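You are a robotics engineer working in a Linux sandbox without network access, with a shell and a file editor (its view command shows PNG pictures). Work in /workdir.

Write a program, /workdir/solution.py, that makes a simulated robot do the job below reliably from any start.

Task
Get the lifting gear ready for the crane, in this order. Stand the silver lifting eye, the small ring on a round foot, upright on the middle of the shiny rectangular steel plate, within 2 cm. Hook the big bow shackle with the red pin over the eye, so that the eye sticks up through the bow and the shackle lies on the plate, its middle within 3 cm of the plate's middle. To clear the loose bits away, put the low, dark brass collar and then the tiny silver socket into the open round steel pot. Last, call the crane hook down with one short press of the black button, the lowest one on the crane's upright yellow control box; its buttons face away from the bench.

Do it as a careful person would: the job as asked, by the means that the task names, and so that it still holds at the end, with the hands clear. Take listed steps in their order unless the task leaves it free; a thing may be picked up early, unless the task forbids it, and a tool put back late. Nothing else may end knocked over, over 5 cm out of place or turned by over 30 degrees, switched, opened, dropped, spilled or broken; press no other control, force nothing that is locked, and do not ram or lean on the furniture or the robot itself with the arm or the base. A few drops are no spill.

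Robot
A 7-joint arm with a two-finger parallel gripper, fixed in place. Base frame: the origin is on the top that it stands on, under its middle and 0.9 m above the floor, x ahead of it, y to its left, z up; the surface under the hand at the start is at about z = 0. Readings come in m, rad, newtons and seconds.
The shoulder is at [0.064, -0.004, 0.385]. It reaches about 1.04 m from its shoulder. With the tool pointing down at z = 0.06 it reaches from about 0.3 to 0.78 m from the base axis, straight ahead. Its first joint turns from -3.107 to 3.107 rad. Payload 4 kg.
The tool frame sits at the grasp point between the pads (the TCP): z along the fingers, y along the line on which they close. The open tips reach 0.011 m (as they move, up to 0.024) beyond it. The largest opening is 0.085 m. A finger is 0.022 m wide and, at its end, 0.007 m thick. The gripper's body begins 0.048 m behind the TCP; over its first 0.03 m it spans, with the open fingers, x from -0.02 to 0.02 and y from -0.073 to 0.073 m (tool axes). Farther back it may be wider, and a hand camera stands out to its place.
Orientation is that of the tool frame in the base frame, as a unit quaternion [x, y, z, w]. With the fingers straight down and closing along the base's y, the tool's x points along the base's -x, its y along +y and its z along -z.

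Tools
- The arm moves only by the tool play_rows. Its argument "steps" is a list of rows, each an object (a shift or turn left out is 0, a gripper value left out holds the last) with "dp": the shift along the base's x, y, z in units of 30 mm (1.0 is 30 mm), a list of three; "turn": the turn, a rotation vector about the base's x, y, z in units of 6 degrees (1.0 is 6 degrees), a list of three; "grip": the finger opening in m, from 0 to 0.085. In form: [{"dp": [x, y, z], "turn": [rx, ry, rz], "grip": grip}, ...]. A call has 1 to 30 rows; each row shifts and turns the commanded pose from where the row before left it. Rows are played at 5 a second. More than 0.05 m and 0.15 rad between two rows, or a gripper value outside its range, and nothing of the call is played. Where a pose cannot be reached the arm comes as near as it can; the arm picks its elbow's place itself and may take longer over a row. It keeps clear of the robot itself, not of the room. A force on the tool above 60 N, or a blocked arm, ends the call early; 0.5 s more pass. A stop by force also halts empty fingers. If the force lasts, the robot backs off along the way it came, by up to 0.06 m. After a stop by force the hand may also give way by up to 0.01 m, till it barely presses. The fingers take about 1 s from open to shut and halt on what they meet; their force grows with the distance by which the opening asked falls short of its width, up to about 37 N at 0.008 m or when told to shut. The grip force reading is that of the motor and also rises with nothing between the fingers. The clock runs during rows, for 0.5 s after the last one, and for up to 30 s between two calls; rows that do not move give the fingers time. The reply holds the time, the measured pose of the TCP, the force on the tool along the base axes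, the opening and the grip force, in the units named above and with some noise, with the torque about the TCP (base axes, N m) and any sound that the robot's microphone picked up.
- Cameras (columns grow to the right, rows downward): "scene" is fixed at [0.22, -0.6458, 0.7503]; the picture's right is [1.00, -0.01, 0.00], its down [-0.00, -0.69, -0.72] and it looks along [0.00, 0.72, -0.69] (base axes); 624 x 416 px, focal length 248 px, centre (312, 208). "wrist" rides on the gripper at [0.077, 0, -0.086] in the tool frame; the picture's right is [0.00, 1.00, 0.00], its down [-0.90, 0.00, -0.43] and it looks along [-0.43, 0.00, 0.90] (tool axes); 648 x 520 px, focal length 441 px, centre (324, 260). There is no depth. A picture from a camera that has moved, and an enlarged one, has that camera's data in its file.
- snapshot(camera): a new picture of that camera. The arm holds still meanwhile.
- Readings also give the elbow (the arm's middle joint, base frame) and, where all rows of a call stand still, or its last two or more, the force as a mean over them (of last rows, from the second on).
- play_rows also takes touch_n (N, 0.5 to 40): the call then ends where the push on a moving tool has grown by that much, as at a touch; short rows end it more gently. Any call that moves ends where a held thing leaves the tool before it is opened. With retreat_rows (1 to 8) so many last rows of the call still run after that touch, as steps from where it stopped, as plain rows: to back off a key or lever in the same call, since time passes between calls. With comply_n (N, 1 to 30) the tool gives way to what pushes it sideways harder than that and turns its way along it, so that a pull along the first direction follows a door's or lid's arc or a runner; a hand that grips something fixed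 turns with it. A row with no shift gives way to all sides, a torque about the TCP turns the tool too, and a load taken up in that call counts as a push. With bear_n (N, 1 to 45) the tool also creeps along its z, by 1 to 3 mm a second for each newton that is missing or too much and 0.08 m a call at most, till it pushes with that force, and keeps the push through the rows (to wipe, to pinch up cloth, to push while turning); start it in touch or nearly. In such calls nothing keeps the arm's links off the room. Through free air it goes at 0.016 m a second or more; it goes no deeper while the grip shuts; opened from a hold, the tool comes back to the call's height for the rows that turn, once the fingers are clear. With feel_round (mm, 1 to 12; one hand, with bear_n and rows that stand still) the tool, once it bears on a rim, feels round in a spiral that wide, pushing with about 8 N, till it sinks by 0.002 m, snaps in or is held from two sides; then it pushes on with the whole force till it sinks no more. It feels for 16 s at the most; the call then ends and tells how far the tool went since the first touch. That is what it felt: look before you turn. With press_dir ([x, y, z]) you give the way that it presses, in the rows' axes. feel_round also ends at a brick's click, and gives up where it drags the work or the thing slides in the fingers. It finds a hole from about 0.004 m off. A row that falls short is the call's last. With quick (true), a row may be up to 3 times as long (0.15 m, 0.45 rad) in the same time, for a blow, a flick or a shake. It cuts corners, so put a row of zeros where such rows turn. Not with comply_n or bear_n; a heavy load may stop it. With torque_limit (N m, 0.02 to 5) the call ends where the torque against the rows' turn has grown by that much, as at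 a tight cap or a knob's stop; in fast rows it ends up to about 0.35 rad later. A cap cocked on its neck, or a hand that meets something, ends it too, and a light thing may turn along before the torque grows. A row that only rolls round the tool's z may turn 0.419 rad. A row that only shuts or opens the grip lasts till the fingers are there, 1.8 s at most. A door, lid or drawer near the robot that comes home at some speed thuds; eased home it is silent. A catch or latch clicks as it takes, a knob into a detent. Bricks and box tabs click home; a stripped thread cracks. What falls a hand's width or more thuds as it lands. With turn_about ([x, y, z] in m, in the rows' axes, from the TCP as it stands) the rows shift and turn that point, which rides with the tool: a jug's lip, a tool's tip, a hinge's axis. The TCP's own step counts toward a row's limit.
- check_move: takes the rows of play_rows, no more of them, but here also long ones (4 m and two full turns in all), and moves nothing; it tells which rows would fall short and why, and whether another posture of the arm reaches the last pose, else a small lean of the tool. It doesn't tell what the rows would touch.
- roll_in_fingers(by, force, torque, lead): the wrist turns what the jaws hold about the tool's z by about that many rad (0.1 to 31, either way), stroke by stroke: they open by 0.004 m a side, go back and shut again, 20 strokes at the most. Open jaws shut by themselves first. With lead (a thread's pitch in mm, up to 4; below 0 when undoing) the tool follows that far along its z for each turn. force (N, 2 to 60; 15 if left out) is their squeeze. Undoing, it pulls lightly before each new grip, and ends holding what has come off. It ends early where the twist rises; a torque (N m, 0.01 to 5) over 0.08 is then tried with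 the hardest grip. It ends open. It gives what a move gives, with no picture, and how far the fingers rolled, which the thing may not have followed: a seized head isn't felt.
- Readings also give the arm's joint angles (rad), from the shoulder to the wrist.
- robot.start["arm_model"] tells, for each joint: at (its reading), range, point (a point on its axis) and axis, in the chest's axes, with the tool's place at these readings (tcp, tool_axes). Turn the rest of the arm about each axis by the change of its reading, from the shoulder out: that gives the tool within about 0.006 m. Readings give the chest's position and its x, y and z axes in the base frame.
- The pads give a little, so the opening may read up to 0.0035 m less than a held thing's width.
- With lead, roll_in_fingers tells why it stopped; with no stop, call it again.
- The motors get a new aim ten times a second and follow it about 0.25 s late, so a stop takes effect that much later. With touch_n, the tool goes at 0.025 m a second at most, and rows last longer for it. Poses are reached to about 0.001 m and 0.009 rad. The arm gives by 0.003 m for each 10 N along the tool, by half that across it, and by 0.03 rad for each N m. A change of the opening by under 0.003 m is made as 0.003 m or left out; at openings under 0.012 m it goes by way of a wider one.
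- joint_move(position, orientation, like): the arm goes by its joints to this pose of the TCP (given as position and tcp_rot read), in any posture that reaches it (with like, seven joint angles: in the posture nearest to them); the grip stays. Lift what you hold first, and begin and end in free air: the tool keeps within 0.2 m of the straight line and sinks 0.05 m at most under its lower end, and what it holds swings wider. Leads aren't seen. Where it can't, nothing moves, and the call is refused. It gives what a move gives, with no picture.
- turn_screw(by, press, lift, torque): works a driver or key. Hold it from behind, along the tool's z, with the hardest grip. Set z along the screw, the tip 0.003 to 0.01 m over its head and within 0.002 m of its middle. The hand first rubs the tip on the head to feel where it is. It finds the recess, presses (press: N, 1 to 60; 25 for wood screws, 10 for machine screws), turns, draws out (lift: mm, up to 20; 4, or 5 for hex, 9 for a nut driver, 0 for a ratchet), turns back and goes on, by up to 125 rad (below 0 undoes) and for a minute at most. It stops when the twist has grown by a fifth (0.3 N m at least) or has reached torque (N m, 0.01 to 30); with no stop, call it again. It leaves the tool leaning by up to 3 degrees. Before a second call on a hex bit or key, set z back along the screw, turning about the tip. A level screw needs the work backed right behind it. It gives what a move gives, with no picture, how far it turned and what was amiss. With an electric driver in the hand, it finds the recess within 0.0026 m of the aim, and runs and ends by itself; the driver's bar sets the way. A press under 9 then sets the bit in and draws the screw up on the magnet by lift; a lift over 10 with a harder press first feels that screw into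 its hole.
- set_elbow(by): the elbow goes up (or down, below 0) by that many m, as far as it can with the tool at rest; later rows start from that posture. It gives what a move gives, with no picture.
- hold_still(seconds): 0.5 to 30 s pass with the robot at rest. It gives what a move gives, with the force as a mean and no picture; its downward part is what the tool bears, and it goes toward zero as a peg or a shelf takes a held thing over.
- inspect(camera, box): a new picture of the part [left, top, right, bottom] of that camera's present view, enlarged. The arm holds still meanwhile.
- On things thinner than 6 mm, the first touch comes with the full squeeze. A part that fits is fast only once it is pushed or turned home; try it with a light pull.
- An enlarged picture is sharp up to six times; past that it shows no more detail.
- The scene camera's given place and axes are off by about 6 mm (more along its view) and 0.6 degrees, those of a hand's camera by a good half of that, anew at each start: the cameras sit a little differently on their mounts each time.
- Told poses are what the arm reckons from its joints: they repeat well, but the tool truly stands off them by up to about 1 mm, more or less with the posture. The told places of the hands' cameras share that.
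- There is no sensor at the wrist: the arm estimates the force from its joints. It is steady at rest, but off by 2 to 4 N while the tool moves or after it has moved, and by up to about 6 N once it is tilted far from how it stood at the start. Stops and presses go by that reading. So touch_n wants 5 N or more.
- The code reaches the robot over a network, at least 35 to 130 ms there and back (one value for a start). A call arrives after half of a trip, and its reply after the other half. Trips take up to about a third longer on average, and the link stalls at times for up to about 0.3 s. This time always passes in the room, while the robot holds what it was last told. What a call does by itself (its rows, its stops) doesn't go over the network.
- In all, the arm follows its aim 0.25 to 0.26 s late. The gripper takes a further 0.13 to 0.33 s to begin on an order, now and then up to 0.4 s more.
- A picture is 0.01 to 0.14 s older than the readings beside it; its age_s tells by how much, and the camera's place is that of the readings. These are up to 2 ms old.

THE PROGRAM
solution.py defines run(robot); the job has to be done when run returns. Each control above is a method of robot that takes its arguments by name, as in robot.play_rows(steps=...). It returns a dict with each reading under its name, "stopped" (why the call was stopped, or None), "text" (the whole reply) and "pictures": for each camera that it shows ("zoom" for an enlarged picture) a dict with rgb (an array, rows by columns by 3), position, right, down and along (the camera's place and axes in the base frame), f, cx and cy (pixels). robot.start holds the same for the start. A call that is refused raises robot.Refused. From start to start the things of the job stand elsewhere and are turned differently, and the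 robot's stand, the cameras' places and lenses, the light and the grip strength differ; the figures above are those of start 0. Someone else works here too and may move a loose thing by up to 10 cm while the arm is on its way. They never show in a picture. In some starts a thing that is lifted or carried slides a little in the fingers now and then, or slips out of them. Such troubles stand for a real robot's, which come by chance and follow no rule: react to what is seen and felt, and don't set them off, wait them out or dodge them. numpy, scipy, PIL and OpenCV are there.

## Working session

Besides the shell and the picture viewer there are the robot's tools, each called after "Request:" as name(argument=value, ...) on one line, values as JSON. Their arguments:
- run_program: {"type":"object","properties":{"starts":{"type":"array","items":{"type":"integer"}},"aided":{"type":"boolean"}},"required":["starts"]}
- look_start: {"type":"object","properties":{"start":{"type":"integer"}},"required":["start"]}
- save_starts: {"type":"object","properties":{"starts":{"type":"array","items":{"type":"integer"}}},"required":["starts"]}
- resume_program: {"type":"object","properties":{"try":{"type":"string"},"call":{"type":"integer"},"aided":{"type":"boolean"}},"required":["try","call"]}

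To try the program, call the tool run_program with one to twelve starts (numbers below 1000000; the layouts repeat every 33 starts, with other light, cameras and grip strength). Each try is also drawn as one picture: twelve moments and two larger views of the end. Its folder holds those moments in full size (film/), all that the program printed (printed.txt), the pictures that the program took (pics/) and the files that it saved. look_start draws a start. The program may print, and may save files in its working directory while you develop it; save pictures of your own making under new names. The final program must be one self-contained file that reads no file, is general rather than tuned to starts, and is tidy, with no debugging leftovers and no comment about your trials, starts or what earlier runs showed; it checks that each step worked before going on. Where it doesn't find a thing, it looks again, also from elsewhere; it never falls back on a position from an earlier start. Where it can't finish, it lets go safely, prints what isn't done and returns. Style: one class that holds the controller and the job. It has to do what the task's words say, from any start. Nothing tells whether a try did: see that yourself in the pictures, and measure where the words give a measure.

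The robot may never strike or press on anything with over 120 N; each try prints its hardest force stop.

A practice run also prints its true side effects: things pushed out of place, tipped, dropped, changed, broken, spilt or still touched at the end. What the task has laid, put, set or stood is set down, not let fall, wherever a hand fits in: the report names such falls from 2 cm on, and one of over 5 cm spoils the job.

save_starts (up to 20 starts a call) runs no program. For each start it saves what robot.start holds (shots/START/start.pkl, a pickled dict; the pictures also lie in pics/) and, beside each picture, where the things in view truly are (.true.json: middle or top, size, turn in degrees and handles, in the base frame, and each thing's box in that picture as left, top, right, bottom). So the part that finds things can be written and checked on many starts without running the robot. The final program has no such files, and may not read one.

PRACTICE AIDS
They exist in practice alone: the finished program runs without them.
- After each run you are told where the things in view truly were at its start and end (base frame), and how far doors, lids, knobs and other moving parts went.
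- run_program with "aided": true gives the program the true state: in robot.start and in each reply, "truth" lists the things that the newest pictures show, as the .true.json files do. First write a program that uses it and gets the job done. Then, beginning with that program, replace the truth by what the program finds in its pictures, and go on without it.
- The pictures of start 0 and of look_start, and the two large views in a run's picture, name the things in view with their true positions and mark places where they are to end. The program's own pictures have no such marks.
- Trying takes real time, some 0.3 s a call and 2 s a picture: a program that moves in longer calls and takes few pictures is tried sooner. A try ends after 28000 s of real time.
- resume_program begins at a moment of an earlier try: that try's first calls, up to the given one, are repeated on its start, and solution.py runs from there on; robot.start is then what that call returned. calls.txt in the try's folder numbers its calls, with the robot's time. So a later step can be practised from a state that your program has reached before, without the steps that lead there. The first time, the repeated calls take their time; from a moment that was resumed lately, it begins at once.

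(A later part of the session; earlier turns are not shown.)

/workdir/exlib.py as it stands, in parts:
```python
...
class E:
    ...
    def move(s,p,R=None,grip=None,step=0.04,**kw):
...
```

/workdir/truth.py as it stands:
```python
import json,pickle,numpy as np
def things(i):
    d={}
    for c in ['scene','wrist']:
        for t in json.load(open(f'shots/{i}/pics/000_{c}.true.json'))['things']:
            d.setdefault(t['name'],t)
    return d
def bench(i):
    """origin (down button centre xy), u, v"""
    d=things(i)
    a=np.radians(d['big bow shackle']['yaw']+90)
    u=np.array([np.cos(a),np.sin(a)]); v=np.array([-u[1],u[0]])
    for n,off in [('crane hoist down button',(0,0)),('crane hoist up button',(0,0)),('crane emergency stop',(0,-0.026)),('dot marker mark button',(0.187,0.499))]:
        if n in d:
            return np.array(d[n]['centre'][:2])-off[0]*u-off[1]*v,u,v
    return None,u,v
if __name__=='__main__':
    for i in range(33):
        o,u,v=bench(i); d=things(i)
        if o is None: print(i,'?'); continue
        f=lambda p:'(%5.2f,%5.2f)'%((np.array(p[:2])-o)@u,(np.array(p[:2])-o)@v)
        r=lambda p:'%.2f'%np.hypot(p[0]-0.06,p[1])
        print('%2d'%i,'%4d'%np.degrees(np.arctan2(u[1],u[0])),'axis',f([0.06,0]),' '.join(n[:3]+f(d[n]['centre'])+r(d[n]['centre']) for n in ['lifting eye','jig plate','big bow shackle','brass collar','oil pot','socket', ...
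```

View /workdir/view/m.png

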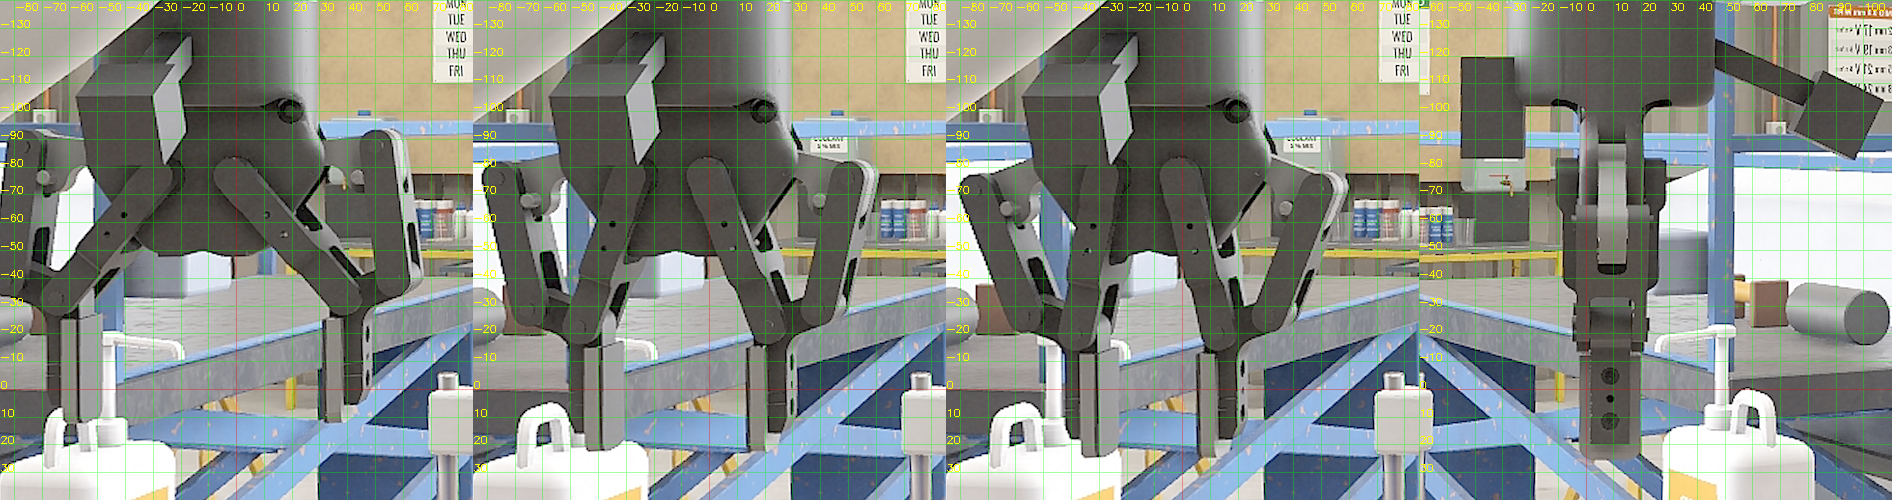

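```bash
cd /workdir && python - <<'E'
import pickle,json
from truth import *
for t in things(11).values(): print(t)
s=pickle.load(open('shots/11/start.pkl','rb'))
print({k:v for k,v in s['pictures']['wrist'].items() if k!='rgb'})
print(s['arm_model'])
L=pickle.load(open('runs/005_start28/log.pkl','rb'))
for l in L:
    for t in l['truth']:
        if 'shackle' in t['name']: print(l['tag'],t)
E
cat runs/005_start28/printed.txt | head -30
```

```text
{'name': 'lifting eye', 'centre': [0.381, 0.452, 0.031], 'size': [0.05, 0.039, 0.062], 'yaw': 4.0, 'tilt': 0, 'foot_top_z': [0.0, 0.062], 'box': [293, 253, 303, 266]}
{'name': 'jig plate', 'centre': [0.504, 0.252, 0.01], 'size': [0.2, 0.14, 0.02], 'yaw': -114.0, 'tilt': 0, 'foot_top_z': [0.0, 0.02], 'box': [312, 267, 349, 298]}
{'name': 'big bow shackle', 'centre': [0.261, 0.129, 0.014], 'size': [0.157, 0.115, 0.035], 'yaw': -45.0, 'tilt': 3, 'foot_top_z': [-0.007, 0.036], 'box': [258, 291, 295, 317]}
{'name': 'brass collar', 'centre': [0.344, 0.289, 0.01], 'size': [0.036, 0.031, 0.02], 'yaw': -71.0, 'tilt': 0, 'foot_top_z': [0.0, 0.02], 'box': [291, 276, 299, 285]}
{'name': 'oil pot', 'centre': [0.638, 0.526, 0.04], 'size': [0.098, 0.093, 0.08], 'yaw': -164.0, 'tilt': 0, 'foot_top_z': [0.0, 0.08], 'box': [333, 237, 351, 256]}
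{'name': 'socket', 'centre': [0.558, 0.124, 0.014], 'size': [0.019, 0.018, 0.028], 'yaw': 82.0, 'tilt': 0, 'foot_top_z': [0.0, 0.028], 'box': [352, 292, 357, 300]}
{'name': 'crane emergency stop', 'centre': [0.762, 0.098, 0.31], 'handles': [[0.768, 0.092, 0.31]], 'moves': 'slides', 'axis': [-0.71, 0.71, 0.0], 'now': 0.0, 'shut_open': [0.0, 0.012], 'box': [403, 218, 418, 230]}
{'position': array([0.4152, 0.2238, 0.4421]), 'right': array([ 1.e-03,  1.e+00, -5.e-04]), 'down': array([ 9.027e-01, -7.000e-04,  4.302e-01]), 'along': array([ 4.302e-01, -9.000e-04, -9.027e-01]), 'f': 440.9, 'cx': 324.0, 'cy': 260.0, 'age_s': 0.095}
{'at': [0.12776, 0.52953, -0.57456, 1.40516, 0.28938, 1.29172, 2.42164], 'range': [[-3.05433, 3.05433], [-2.19911, 2.19911], [-3.05433, 3.05433], [0.03491, 2.53073], [-3.05433, 3.05433], [-2.04204, 2.04204], [-3.05433, 3.05433]], 'point': [[0.06, 0.0, -0.1283], [0.0607, -0.0053, 0.0], [0.1669, 0.0019, 0.1816], [0.2687, 0.0203, 0.3649], [0.4157, 0.1573, 0.3091], [0.4922, 0.2245, 0.2799], [0.492, 0.2246, 0.1125]], 'axis': [[0.0, 0.0, 1.0], [-0.1274, 0.9919, 0.0], [-0.501, -0.0643, -0.863], [-0.5721, 0.7729, 0.2745], [-0.7231, -0.6333, 0.276], [-0.6588, 0.7523, 0.0003], [0.0005, 0.0001, 1.0]], 'slides': [False, False, False, False, False, False, False], 'tcp': [0.4919, 0.2246, -0.0296], 'tool_axes': [[-1.0, 0.0007, 0.0005], [0.0007, 1.0, -0.0001], [-0.0005, -0.0001, -1.0]]}
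eyehover {'name': 'big bow shackle', 'centre': [0.312, 0.062, 0.014], 'size': [0.157, 0.115, 0.035], 'yaw': -90.0, 'tilt': 3, 'foot_top_z': [-0.007, 0.036]}
eyehoverS {'name': 'big bow shackle', 'centre': [0.312, 0.062, 0.014], 'size': [0.157, 0.115, 0.035], 'yaw': -90.0, 'tilt': 3, 'foot_top_z': [-0.007, 0.036]}
eyegrip {'name': 'big bow shackle', 'centre': [0.312, 0.062, 0.014], 'size': [0.157, 0.115, 0.035], 'yaw': -90.0, 'tilt': 3, 'foot_top_z': [-0.007, 0.036]}
eyegripS {'name': 'big bow shackle', 'centre': [0.312, 0.062, 0.014], 'size': [0.157, 0.115, 0.035], 'yaw': -90.0, 'tilt': 3, 'foot_top_z': [-0.007, 0.036]}
eyeover {'name': 'big bow shackle', 'centre': [0.312, 0.062, 0.014], 'size': [0.157, 0.115, 0.035], 'yaw': -90.0, 'tilt': 3, 'foot_top_z': [-0.007, 0.036]}
eyeoverS {'name': 'big bow shackle', 'centre': [0.312, 0.062, 0.014], 'size': [0.157, 0.115, 0.035], 'yaw': -90.0, 'tilt': 3, 'foot_top_z': [-0.007, 0.036]}
eyeplaced {'name': 'big bow shackle', 'centre': [0.312, 0.062, 0.014], 'size': [0.157, 0.115, 0.035], 'yaw': -90.0, 'tilt': 3, 'foot_top_z': [-0.007, 0.036]}
eyeplacedS {'name': 'big bow shackle', 'centre': [0.312, 0.062, 0.014], 'size': [0.157, 0.115, 0.035], 'yaw': -90.0, 'tilt': 3, 'foot_top_z': [-0.007, 0.036]}
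shhover {'name': 'big bow shackle', 'centre': [0.312, 0.062, 0.014], 'size': [0.157, 0.115, 0.035], 'yaw': -90.0, 'tilt': 3, 'foot_top_z': [-0.007, 0.036]}
shhoverS {'name': 'big bow shackle', 'centre': [0.312, 0.062, 0.014], 'size': [0.157, 0.115, 0.035], 'yaw': -90.0, 'tilt': 3, 'foot_top_z': [-0.007, 0.036]}
shgrip {'name': 'big bow shackle', 'centre': [0.312, 0.062, 0.014], 'size': [0.157, 0.115, 0.035], 'yaw': -90.0, 'tilt': 3, 'foot_top_z': [-0.007, 0.036]}
shgripS {'name': 'big bow shackle', 'centre': [0.312, 0.062, 0.014], 'size': [0.157, 0.115, 0.035], 'yaw': -90.0, 'tilt': 3, 'foot_top_z': [-0.007, 0.036]}
shlift {'name': 'big bow shackle', 'centre': [0.312, 0.064, 0.112], 'size': [0.157, 0.115, 0.035], 'yaw': -90.0, 'tilt': 39, 'foot_top_z': [0.049, 0.176]}
shliftS {'name': 'big bow shackle', 'centre': [0.312, 0.064, 0.112], 'size': [0.157, 0.115, 0.035], 'yaw': -90.0, 'tilt': 39, 'foot_top_z': [0.049, 0.176]}
shover {'name': 'big bow shackle', 'centre': [0.292, -0.212, 0.111], 'size': [0.157, 0.115, 0.035], 'yaw': -153.0, 'tilt': 39, 'foot_top_z': [0.048, 0.175]}
shoverS {'name': 'big bow shackle', 'centre': [0.292, -0.212, 0.111], 'size': [0.157, 0.115, 0.035], 'yaw': -153.0, 'tilt': 39, 'foot_top_z': [0.048, 0.175]}
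shdown {'name': 'big bow shackle', 'centre': [0.289, -0.214, 0.041], 'size': [0.157, 0.115, 0.035], 'yaw': -154.0, 'tilt': 3, 'foot_top_z': [0.019, 0.063]}
shdownS {'name': 'big bow shackle', 'centre': [0.289, -0.214, 0.041], 'size': [0.157, 0.115, 0.035], 'yaw': -154.0, 'tilt': 3, 'foot_top_z': [0.019, 0.063]}
shplaced {'name': 'big bow shackle', 'centre': [0.289, -0.214, 0.041], 'size': [0.157, 0.115, 0.035], 'yaw': -154.0, 'tilt': 3, 'foot_top_z': [0.019, 0.063]}
shplacedS {'name': 'big bow shackle', 'centre': [0.289, -0.214, 0.041], 'size': [0.157, 0.115, 0.035], 'yaw': -154.0, 'tilt': 3, 'foot_top_z': [0.019, 0.063]}
pothover {'name': 'big bow shackle', 'centre': [0.289, -0.214, 0.041], 'size': [0.157, 0.115, 0.035], 'yaw': -154.0, 'tilt': 3, 'foot_top_z': [0.019, 0.063]}
pothoverS {'name': 'big bow shackle', 'centre': [0.289, -0.214, 0.041], 'size': [0.157, 0.115, 0.035], 'yaw': -154.0, 'tilt': 3, 'foot_top_z': [0.019, 0.063]}
pot0.034 {'name': 'big bow shackle', 'centre': [0.289, -0.214, 0.041], 'size': [0.157, 0.115, 0.035], 'yaw': -154.0, 'tilt': 3, 'foot_top_z': [0.019, 0.063]}
pot0.034S {'name': 'big bow shackle', 'centre': [0.289, -0.214, 0.041], 'size': [0.157, 0.115, 0.035], 'yaw': -154.0, 'tilt': 3, 'foot_top_z': [0.019, 0.063]}
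pot0.018 {'name': 'big bow shackle', 'centre': [0.289, -0.214, 0.041], 'size': [0.157, 0.115, 0.035], 'yaw': -154.0, 'tilt': 3, 'foot_top_z': [0.019, 0.063]}
pot0.018S {'name': 'big bow shackle', 'centre': [0.289, -0.214, 0.041], 'size': [0.157, 0.115, 0.035], 'yaw': -154.0, 'tilt': 3, 'foot_top_z': [0.019, 0.063]}
pot0.0 {'name': 'big bow shackle', 'centre': [0.289, -0.214, 0.041], 'size': [0.157, 0.115, 0.035], 'yaw': -154.0, 'tilt': 3, 'foot_top_z': [0.019, 0.063]}
pot0.0S {'name': 'big bow shackle', 'centre': [0.289, -0.214, 0.041], 'size': [0.157, 0.115, 0.035], 'yaw': -154.0, 'tilt': 3, 'foot_top_z': [0.019, 0.063]}
box1 {'name': 'big bow shackle', 'centre': [0.289, -0.214, 0.041], 'size': [0.157, 0.115, 0.035], 'yaw': -154.0, 'tilt': 3, 'foot_top_z': [0.019, 0.063]}
box1S {'name': 'big bow shackle', 'centre': [0.289, -0.214, 0.041], 'size': [0.157, 0.115, 0.035], 'yaw': -154.0, 'tilt': 3, 'foot_top_z': [0.019, 0.063]}
box2 {'name': 'big bow shackle', 'centre': [0.289, -0.214, 0.041], 'size': [0.157, 0.115, 0.035], 'yaw': -154.0, 'tilt': 3, 'foot_top_z': [0.019, 0.063]}
box2S {'name': 'big bow shackle', 'centre': [0.289, -0.214, 0.041], 'size': [0.157, 0.115, 0.035], 'yaw': -154.0, 'tilt': 3, 'foot_top_z': [0.019, 0.063]}
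box3 {'name': 'big bow shackle', 'centre': [0.289, -0.214, 0.041], 'size': [0.157, 0.115, 0.035], 'yaw': -154.0, 'tilt': 3, 'foot_top_z': [0.019, 0.063]}
box3S {'name': 'big bow shackle', 'centre': [0.289, -0.214, 0.041], 'size': [0.157, 0.115, 0.035], 'yaw': -154.0, 'tilt': 3, 'foot_top_z': [0.019, 0.063]}
before {'name': 'big bow shackle', 'centre': [0.289, -0.214, 0.041], 'size': [0.157, 0.115, 0.035], 'yaw': -154.0, 'tilt': 3, 'foot_top_z': [0.019, 0.063]}
after {'name': 'big bow shackle', 'centre': [0.289, -0.214, 0.041], 'size': [0.157, 0.115, 0.035], 'yaw': -154.0, 'tilt': 3, 'foot_top_z': [0.019, 0.063]}
up {'name': 'big bow shackle', 'centre': [0.289, -0.214, 0.041], 'size': [0.157, 0.115, 0.035], 'yaw': -154.0, 'tilt': 3, 'foot_top_z': [0.019, 0.063]}
eye grip {'time': 9.0, 'position': [0.448, -0.0631, 0.0516], 'force': [1.4, -1.0, -1.3], 'torque': [0.17, 0.2, 0.0], 'opening': 0.0129, 'grasp_force': 25.7, 'joint angles': [-0.286, 0.855, -0.173, 2.039, 0.482, 0.29, -1.899], 'stopped': None}
{'time': 12.6, 'position': [0.4486, -0.0629, 0.1109], 'force': [-0.4, -0.9, -3.5], 'torque': [0.07, 0.05, 0.06], 'opening': 0.0129, 'grasp_force': 25.7, 'joint angles': [-0.365, 0.721, -0.288, 2.03, 0.447, 0.454, -1.868], 'stopped': None} [-0.35, -0.98, -3.47]
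STOPPED stopped in row 2: the force on the tool changed by as much as was asked; the commanded pose now lies on the row's line, as far along as the tool got
touch {'time': 17.8, 'position': [0.278, -0.2195, 0.0713], 'force': [-0.6, 0.7, -2.9], 'torque': [-0.19, -0.04, 0.08], 'opening': 0.0129, 'grasp_force': 25.4, 'joint angles': [-0.805, 0.745, -0.016, 2.32, 0.143, 0.079, -2.033], 'stopped': "stopped in row 2: the force on the tool changed by as much as was asked; the commanded pose now lies on the row's line, as far along as the tool got"}
    lifting eye {'centre': [0.278, -0.219, 0.051], 'yaw': -154.0, 'tilt': 0, 'foot_top_z': [0.02, 0.082]}
    lifting eye {'centre': [0.278, -0.219, 0.051], 'yaw': -154.0, 'tilt': 0, 'foot_top_z': [0.02, 0.082]}
{'time': 23.6, 'position': [0.3122, 0.0858, 0.1199], 'force': [0.1, -2.0, -1.3], 'torque': [0.24, 0.13, -0.02], 'opening': 0.085, 'grasp_force': 0.2, 'joint angles': [0.257, 0.567, -0.093, 2.438, 0.358, 0.15, -2.264], 'stopped': None}
{'time': 25.5, 'position': [0.3124, 0.0858, 0.1199], 'force': [0.2, -2.0, -1.3], 'torque': [0.24, 0.16, 0.0], 'opening': 0.085, 'grasp_force': 0.0, 'joint angles': [0.257, 0.567, -0.093, 2.438, 0.358, 0.152, -2.264], 'stopped': None} [0.2, -2.0, -1.37]
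{'time': 30.9, 'position': [0.3122, 0.0887, 0.02], 'force': [-0.7, -0.3, -0.1], 'torque': [-0.01, -0.08, 0.07], 'opening': 0.085, 'grasp_force': 0.1, 'joint angles': [0.405, 0.93, 0.091, 2.435, 0.311, -0.229, -2.229], 'stopped': None}
sh grip {'time': 32.8, 'position': [0.3125, 0.0887, 0.0202], 'force': [1.8, -1.4, 2.5], 'torque': [0.05, 0.4, -0.12], 'opening': 0.0753, 'grasp_force': 25.7, 'joint angles': [0.405, 0.93, 0.091, 2.435, 0.311, -0.23, -2.229], 'stopped': None}
    big bow shackle {'centre': [0.312, 0.062, 0.014], 'yaw': -90.0, 'tilt': 3, 'foot_top_z': [-0.007, 0.036]}
{'time': 36.7, 'position': [0.3128, 0.0882, 0.13], 'force': [-0.7, -0.8, -15.6], 'torque': [0.23, 0.0, -0.03], 'opening': 0.0753, 'grasp_force': 25.5, 'joint angles': [0.22, 0.534, -0.143, 2.429, 0.37, 0.195, -2.283], 'stopped': None} [-0.61, -0.84, -15.63]
    big bow shackle {'centre': [0.312, 0.064, 0.112], 'yaw': -90.0, 'tilt': 39, 'foot_top_z': [0.049, 0.176]}
{'time': 39.3, 'position': [0.3131, -0.2007, 0.1291], 'force': [0.6, -0.8, -14.6], 'torque': [0.2, 0.1, -0.01], 'opening': 0.0753, 'grasp_force': 25.2, 'joint angles': [-0.731, 0.576, -0.079, 2.265, 0.155, 0.302, -2.169], 'stopped': None}
    big bow shackle {'centre': [0.292, -0.212, 0.111], 'yaw': -153.0, 'tilt': 39, 'foot_top_z': [0.048, 0.175]}
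STOPPED stopped in row 3: the force on the tool changed by as much as was asked; the commanded pose now lies on the row's line, as far along as the tool got
touch {'time': 43.9, 'position': [0.3147, -0.2019, 0.0486], 'force': [0.0, -1.5, -11.5], 'torque': [0.24, 0.04, 0.02], 'opening': 0.0749, 'grasp_force': 25.3, 'joint angles': [-0.675, 0.819, -0.007, 2.265, 0.141, 0.059, -2.155], 'stopped': "stopped in row 3: the force on the tool changed by as much as was asked; the commanded pose now lies on the row's line, as far along as the tool got"}
    big bow shackle {'centre': [0.289, -0.214, 0.041], 'yaw': -154.0, 'tilt': 3, 'foot_top_z': [0.019, 0.063]}
    lifting eye {'centre': [0.265, -0.275, 0.051], 'yaw': 157.0, 'tilt': 0, 'foot_top_z': [0.02, 0.082]}
    big bow shackle {'centre': [0.289, -0.214, 0.041], 'yaw': -154.0, 'tilt': 3, 'foot_top_z': [0.019, 0.063]}
    lifting eye {'centre': [0.265, -0.275, 0.051], 'yaw': 157.0, 'tilt': 0, 'foot_top_z': [0.02, 0.082]}
STOPPED stopped in row 3: the force on the tool changed by as much as was asked; the commanded pose now lies on the row's line, as far along as the tool got
pot 0.034 {'time': 56.5, 'position': [0.6329, -0.1746, 0.0592], 'force': [0.2, -0.8, 0.3], 'torque': [0.13, 0.1, -0.01], 'opening': 0.0343, 'grasp_force': 0.4, 'joint angles': [-0.272, 1.073, 0.052, 1.255, -0.065, 0.812, -2.801], 'stopped': "stopped in row 3: the force on the tool changed by as much as was asked; the commanded pose now lies on the row's line, as far along as the tool got"}
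    oil pot {'centre': [0.633, -0.175, 0.04], 'yaw': 90.0, 'tilt': 0, 'foot_top_z': [0.0, 0.08]}
STOPPED stopped in row 3: the force on the tool changed by as much as was asked; the commanded pose now lies on the row's line, as far along as the tool got
pot 0.018 {'time': 63.4, 'position': [0.6326, -0.1741, 0.0541], 'force': [0.5, -0.4, -0.9], 'torque': [0.0, 0.16, 0.03], 'opening': 0.0183, 'grasp_force': 0.1, 'joint angles': [-0.267, 1.082, 0.061, 1.258, -0.079, 0.803, -2.793], 'stopped': "stopped in row 3: the force on the tool changed by as much as was asked; the commanded pose now lies on the row's line, as far along as the tool got"}
    oil pot {'centre': [0.632, -0.174, 0.04], 'yaw': 90.0, 'tilt': 0, 'foot_top_z': [0.0, 0.08]}
STOPPED stopped in row 3: the force on the tool changed by as much as was asked; the commanded pose now lies on the row's line, as far along as the tool got
pot 0.0 {'time': 70.7, 'position': [0.6326, -0.1748, 0.0429], 'force': [-0.1, -1.7, 1.3], 'torque': [0.28, 0.24, 0.12], 'opening': 0.0, 'grasp_force': 16.2, 'joint angles': [-0.262, 1.101, 0.075, 1.257, -0.096, 0.782, -2.78], 'stopped': "stopped in row 3: the force on the tool changed by as much as was asked; the commanded pose now lies on the row's line, as far along as the tool got"}
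    oil pot {'centre': [0.632, -0.175, 0.04], 'yaw': 90.0, 'tilt': 0, 'foot_top_z': [0.0, 0.08]}
```

```bash
mkdir -p /workdir/dev && cd /workdir/dev && cat > p1_geometry.py <<'E'
"""Gets the lifting gear ready for the crane.

Things are found by fitting their outlines to camera pictures. Every hand pose and every
way between two poses is chosen for reach and for clearance from what has been seen.
Poses are 4 x 4 matrices in the base frame; lengths are in metres, angles in radians.
"""
from types import SimpleNamespace

import cv2
import numpy as np
from scipy.spatial.transform import Rotation

UP = np.array([0.0, 0.0, 1.0])

# The arm and the hand.
SHOULDER = np.array([0.06, 0.0, 0.385])
UPPER_ARM, FOREARM, WRIST_TO_TCP = 0.4208, 0.3143, 0.3095
WRIST_SPAN = (0.247, 0.715)
BEND_LIMIT, TWIST_LIMIT = 1.9, 2.8
CAMERA_PLACE = np.array([0.077, 0.0, -0.086])
CAMERA_AXES = np.array([[0.0, 1.0, 0.0], [-0.9025, 0.0, -0.4307], [-0.4307, 0.0, 0.9025]]).T
OPEN = 0.085
ROW_SHIFT, ROW_TURN, ROWS_PER_CALL = 0.03, np.radians(6), 30


# ---------------------------------------------------------------- poses

def level(angle):
    """Level unit vectors that point at the given angles."""
    angle = np.asarray(angle, float)
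    return np.stack([np.cos(angle), np.sin(angle), np.zeros_like(angle)], -1)


def bearing(vector):
    return np.arctan2(vector[..., 1], vector[..., 0])


def wrapped(angle, period=2 * np.pi):
    return (angle + period / 2) % period - period / 2


def length(vector):
    return np.sqrt(np.einsum('...i,...i', vector, vector))


def unit(vector):
    return vector / np.maximum(length(vector), 1e-9)[..., None]


def rotation(vector):
    vector = np.array(vector, float)
    return Rotation.from_rotvec(vector.reshape(-1, 3)).as_matrix().reshape(vector.shape + (3,))


def pose(place, axes=np.eye(3)):
    place = np.asarray(place, float)
    result = np.zeros(np.broadcast_shapes(place.shape[:-1], axes.shape[:-2]) + (4, 4))
    result[..., :3, :3], result[..., :3, 3], result[..., 3, 3] = axes, place, 1
    return result


def upright(place, yaw):
    return pose(place, rotation(np.asarray(yaw, float)[..., None] * UP))


def place_of(frame):
    return frame[..., :3, 3]


def yaw_of(frame):
    return bearing(frame[..., :3, 0])


def carried(frame, points):
    """Points given in a frame, or in each of many frames, in the base frame."""
    points = np.asarray(points, float)
    if points.ndim == 1:
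        return frame[..., :3, :3] @ points + place_of(frame)
    return points @ np.swapaxes(frame[..., :3, :3], -1, -2) + frame[..., None, :3, 3]


def shifted(frame, by):
    return pose(place_of(frame) + by, frame[..., :3, :3])


def gap(first, second):
    """Level distance between two frames."""
    return length(place_of(first)[:2] - place_of(second)[:2])


def hand_axes(side, pitch, roll):
    """The camera stands out toward side; the fingers lean by pitch that way, by roll to its left."""
    ahead, left = level(side), level(side + np.pi / 2)
    lean = np.asarray(pitch)[..., None] * ahead + np.asarray(roll)[..., None] * left
    return rotation(np.cross(lean, UP)) @ np.stack([ahead, -left, np.zeros_like(ahead) - UP], -1)


def to_polar(hand):
    """Azimuth, radius, height, twist, outward lean and sideways lean of a hand pose."""
    out, fingers = place_of(hand) - SHOULDER * [1, 1, 0], hand[:3, 2]
    azimuth = bearing(out)
    lean = unit(fingers * [1, 1, 0]) * np.arccos(np.clip(-fingers[2], -1, 1))
    side = bearing(rotation(-np.cross(lean, UP)) @ hand[:3, 0])
    return np.array([azimuth, length(out[:2]), out[2], wrapped(side - azimuth),
                     lean @ level(azimuth), lean @ level(azimuth + np.pi / 2)])


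def from_polar(polar):
    azimuth, radius, height, twist, outward, sideways = np.moveaxis(polar, -1, 0)
    place = SHOULDER * [1, 1, 0] + level(azimuth) * radius[..., None] + UP * height[..., None]
    cos, sin = np.cos(twist), np.sin(twist)
    return pose(place, hand_axes(azimuth + twist, outward * cos + sideways * sin,
                                 sideways * cos - outward * sin))


def search(cost, low, high, count=250, rounds=7):
    """Minimises a cost over a box of parameters by sampling ever closer around the best ones."""
    random = np.random.default_rng(0)
    low, high = np.array(low, float), np.array(high, float)
    pool = np.vstack([(low + high) / 2, random.uniform(low, high, (3 * count, len(low)))])
    values = cost(pool)
    for step in range(rounds):
        best = np.argsort(values)[:max(3, int(count * 0.12 * 0.7 ** step))]
        spread = (high - low) * 0.12 * 0.6 ** step
        fresh = pool[random.choice(best, count)] + random.normal(size=(count, len(low))) * spread
        fresh = np.clip(fresh, low, high)
        pool, values = np.vstack([pool[best], fresh]), np.hstack([values[best], cost(fresh)])
    return pool[np.argmin(values)]


# ---------------------------------------------------------------- the robot's body

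def tip_depth(opening):
    """How far the finger tips reach beyond the TCP."""
    return np.interp(opening, [0, 0.034, 0.06, 0.076, OPEN], [0.024, 0.023, 0.019, 0.0145, 0.011])


def hand_balls(opening):
    """Balls (x, y, z, radius) that fill the hand, in the tool frame."""
    pad, tip = opening * 500, tip_depth(opening) * 1000
    joint = np.array([9, pad + 25, tip - 50, 6])
    knuckle = np.array([7, 60, -63 - 22 * opening / OPEN, 8])
    finger = [(7, pad + 4, tip - 4, 4), (6, pad + 7, tip - 13, 6), (6, pad + 7, tip - 28, 6),
              (10, pad + 10, tip - 43, 8)]
    finger += [joint + share * (knuckle - joint) for share in (0, 0.2, 0.45, 1)]
    fingers = [np.array(finger) * [x, y, 1, 1] for x in (-1, 1) for y in (-1, 1)]
    body = [(0, -15, -68, 21), (0, 15, -68, 21), (0, 0, -110, 40), (0, 0, -160, 48), (0, 0, -210, 47),
            (0, 0, -260, 47), (0, 0, -310, 55), (83, 0, -99, 22), (52, 0, -118, 14), (-40, 0, -100, 22),
            (52, -25, -165, 24), (52, 25, -165, 24)]
    return np.vstack(fingers + [body]) / 1000


def arm_posture(hands):
    """Balls along the arm with its elbow up, and by how much its joints would be overtaxed."""
    fingers = hands[..., :3, 2]
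    wrist = place_of(hands) - WRIST_TO_TCP * fingers
    span, along = length(wrist - SHOULDER), unit(wrist - SHOULDER)
    across = unit(np.cross(UP, along))
    ahead = np.minimum((span ** 2 + UPPER_ARM ** 2 - FOREARM ** 2) / (2 * span), UPPER_ARM)[..., None]
    elbow = SHOULDER + ahead * along + np.sqrt(UPPER_ARM ** 2 - ahead ** 2) * np.cross(along, across)
    forearm = unit(wrist - elbow)
    bend = np.arccos(np.clip((forearm * fingers).sum(-1), -1, 1))
    hinge = np.cross(forearm, fingers) + 0.45 * across
    twist = np.arctan2((hinge * hands[..., :3, 0]).sum(-1), -(hinge * hands[..., :3, 1]).sum(-1))
    excess = (np.maximum(WRIST_SPAN[0] - span, 0) + np.maximum(span - WRIST_SPAN[1], 0)
              + 0.1 * np.maximum(bend - BEND_LIMIT, 0) + 0.1 * np.maximum(abs(twist) - TWIST_LIMIT, 0))
    centres = [elbow + share * (wrist - elbow) for share in (0, 0.25, 0.5, 0.75)]
    centres += [elbow + share * (SHOULDER - elbow) for share in (0.2, 0.4)]
    return np.stack(centres, -2), np.full(len(centres), 0.06), excess


def block(frame, xs, ys, zs, rounding=0.0):
    """An upright obstacle with rounded corners, given by its extents in a frame."""
    middle = carried(frame, [np.mean(xs), np.mean(ys), np.mean(zs)])
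    half = np.array([np.ptp(xs), np.ptp(ys), np.ptp(zs)]) / 2 - [rounding, rounding, 0]
    return SimpleNamespace(middle=middle, yaw=yaw_of(frame), half=half, rounding=rounding)


def distance_to_block(points, obstacle):
    local = abs((points - obstacle.middle) @ rotation(obstacle.yaw * UP)) - obstacle.half
    return joined(joined(local[..., 0], local[..., 1]) - obstacle.rounding, local[..., 2])


def joined(first, second):
    """Signed distance from a body, given those from it in two directions at right angles."""
    outside = np.sqrt(np.maximum(first, 0) ** 2 + np.maximum(second, 0) ** 2)
    return outside + np.minimum(np.maximum(first, second), 0)
E
cat > p3_job.py <<'E'


class LiftingGearJob:
    """The controller and the job."""

    def __init__(self, robot):
        self.robot = robot
        self.hand = self.reply = None
        self.things = {}
        self.box = None
        self.load = np.zeros((0, 4))
        self.take_in(robot.start)

    # ------------------------------------------------------------ moving

    def take_in(self, reply):
        self.reply = reply
        self.hand = pose(reply['position'], Rotation.from_quat(reply['tcp_rot']).as_matrix())
        return reply

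    @property
    def opening(self):
        return self.reply['opening']

    def grip(self, opening):
        self.take_in(self.robot.play_rows(steps=[{'grip': float(opening)}]))

    def follow(self, hands, **options):
        """Plays one row to each pose; returns why that stopped early, or None."""
        hands = np.concatenate([[self.hand], hands])
        shifts = np.diff(place_of(hands), axis=0) / ROW_SHIFT
        axes = Rotation.from_matrix(hands[:, :3, :3])
        turns = (axes[1:] * axes[:-1].inv()).as_rotvec() / ROW_TURN
        rows = [{'dp': shift.tolist(), 'turn': turn.tolist()} for shift, turn in zip(shifts, turns)]
        for first in range(0, len(rows), ROWS_PER_CALL):
            self.take_in(self.robot.play_rows(steps=rows[first:first + ROWS_PER_CALL], **options))
            if self.reply['stopped']:
                return self.reply['stopped']
        return None

    def slide(self, *goals, step=0.02, **options):
        """Moves in straight lines from goal to goal."""
        hands, start = [], self.hand
        for goal in goals:
            shift = place_of(goal) - place_of(start)
            turn = Rotation.from_matrix(goal[:3, :3] @ start[:3, :3].T).as_rotvec()
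            count = int(max(length(shift) / step, length(turn) / 0.08)) + 1
            share = np.linspace(0, 1, count + 1)[1:, None]
            hands.extend(pose(place_of(start) + share * shift, rotation(share * turn) @ start[:3, :3]))
            start = goal
        return self.follow(np.array(hands), **options)

    def obstacles(self, skip):
        base = np.eye(4)
        blocks = [block(base, (-0.095, 0.125), (-0.125, 0.22), (0.06, 0.1)),
                  block(base, (-0.07, 0.13), (-0.12, 0.12), (0, 0.1), 0.09),
                  block(base, (0.005, 0.115), (-0.055, 0.055), (0, 0.44), 0.055),
                  block(base, (-0.1, -0.02), (0.11, 0.19), (0, 1.5), 0.04)]
        if self.box is not None:
            blocks += [block(self.box, *extents) for name, extents in CRANE.items() if name not in skip]
        for name, frame in self.things.items():
            if name not in skip:
                blocks.append(block(frame, *THINGS[name].bulk))
        return blocks + self.clutter()

    def strain(self, hands, opening, skip=(), margin=0.02):
        """For each pose: how far it is out of reach or in collision, and how crowded it is."""
        balls = np.vstack([hand_balls(opening), self.load])
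        arm, arm_radii, excess = arm_posture(hands)
        points = np.concatenate([carried(hands, balls[:, :3]), arm], -2)
        radii = np.concatenate([balls[:, 3], arm_radii])
        excess = excess + np.maximum(0.001 - (points[..., 2] - radii).min(-1), 0)
        crowding = np.zeros_like(excess)
        for obstacle in self.obstacles(skip):
            room = (distance_to_block(points, obstacle) - radii).min(-1)
            excess = excess + np.maximum(0.002 - room, 0)
            crowding = crowding + np.maximum(1 - room / margin, 0) ** 2
        return excess, crowding

    def choose(self, hands_for, low, high, wish, opening, skip=(), margin=0.02):
        """The best of a family of moves; hands_for(parameters) lists the poses of each move."""
        def cost(parameters):
            hands = hands_for(parameters)
            excess, crowding = self.strain(hands, opening, skip, margin)
            return 2000 * excess.max(-1) + crowding.max(-1) + wish(parameters, hands)

        hands = hands_for(search(cost, low, high)[None])[0]
        return hands, self.strain(hands, opening, skip, margin)[0].max() < 0.001

    def effort(self, hands):
        """A small cost for going from the present pose to these."""
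        twist = wrapped(yaw_of(hands) - bearing(place_of(hands) - SHOULDER))
        return 0.03 * abs(twist - self.reply['joint angles'][6]) + 0.2 * length(place_of(hands) - place_of(self.hand))

    def travel(self, goal, step=0.04):
        """Goes to a pose in free air, bending the way around whatever is in it."""
        start, end = to_polar(self.hand), to_polar(goal)
        twist = self.reply['joint angles'][6]
        start[3] = twist + wrapped(start[3] - twist)

        def way(bends, share):
            waves = np.stack([np.sin(np.pi * share) ** 0.7, np.sin(2 * np.pi * share)], -1)
            bends = bends.reshape(-1, 2, 6) * [0.4, 0.2, 0.25, 0.8, 0.5, 0.5]
            return from_polar(start + share[:, None] * (end - start) + waves @ bends)

        def cost(bends):
            excess, crowding = self.strain(way(bends, stations), self.opening, margin=0.035)
            return 300 * excess.sum(-1) + crowding.mean(-1) * 3 + (bends ** 2).sum(-1) * 0.5

        stations = np.linspace(0, 1, 22)[1:-1]
        bends = np.zeros((1, 12))
        if cost(bends)[0] > 0.1:
            reach = np.repeat([1.0, 0.3], 6)
            bends = search(cost, -reach, reach, count=60, rounds=9)
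        hands = way(bends, np.linspace(0, 1 - 1e-9, 400))[0]
        turns = Rotation.from_matrix(hands[:, :3, :3])
        strides = np.maximum(length(np.diff(place_of(hands), axis=0)) / step,
                             (turns[1:] * turns[:-1].inv()).magnitude() / min(0.125, 4 * step))
        covered = np.concatenate([[0], np.cumsum(strides)])
        marks = np.concatenate([[0.3], np.linspace(1, covered[-1] - 1, int(covered[-1]) + 1),
                                [covered[-1] - 0.3, covered[-1]]]) if covered[-1] > 2 else \
            np.linspace(0, covered[-1], 4)[1:]
        stopped = self.follow(way(bends, np.interp(marks, covered, np.linspace(0, 1 - 1e-9, 400)))[0])
        self.note('travel', stopped, cost(bends.reshape(1, 12))[0], goal)
        return stopped
E
```

```text
(no output)
```

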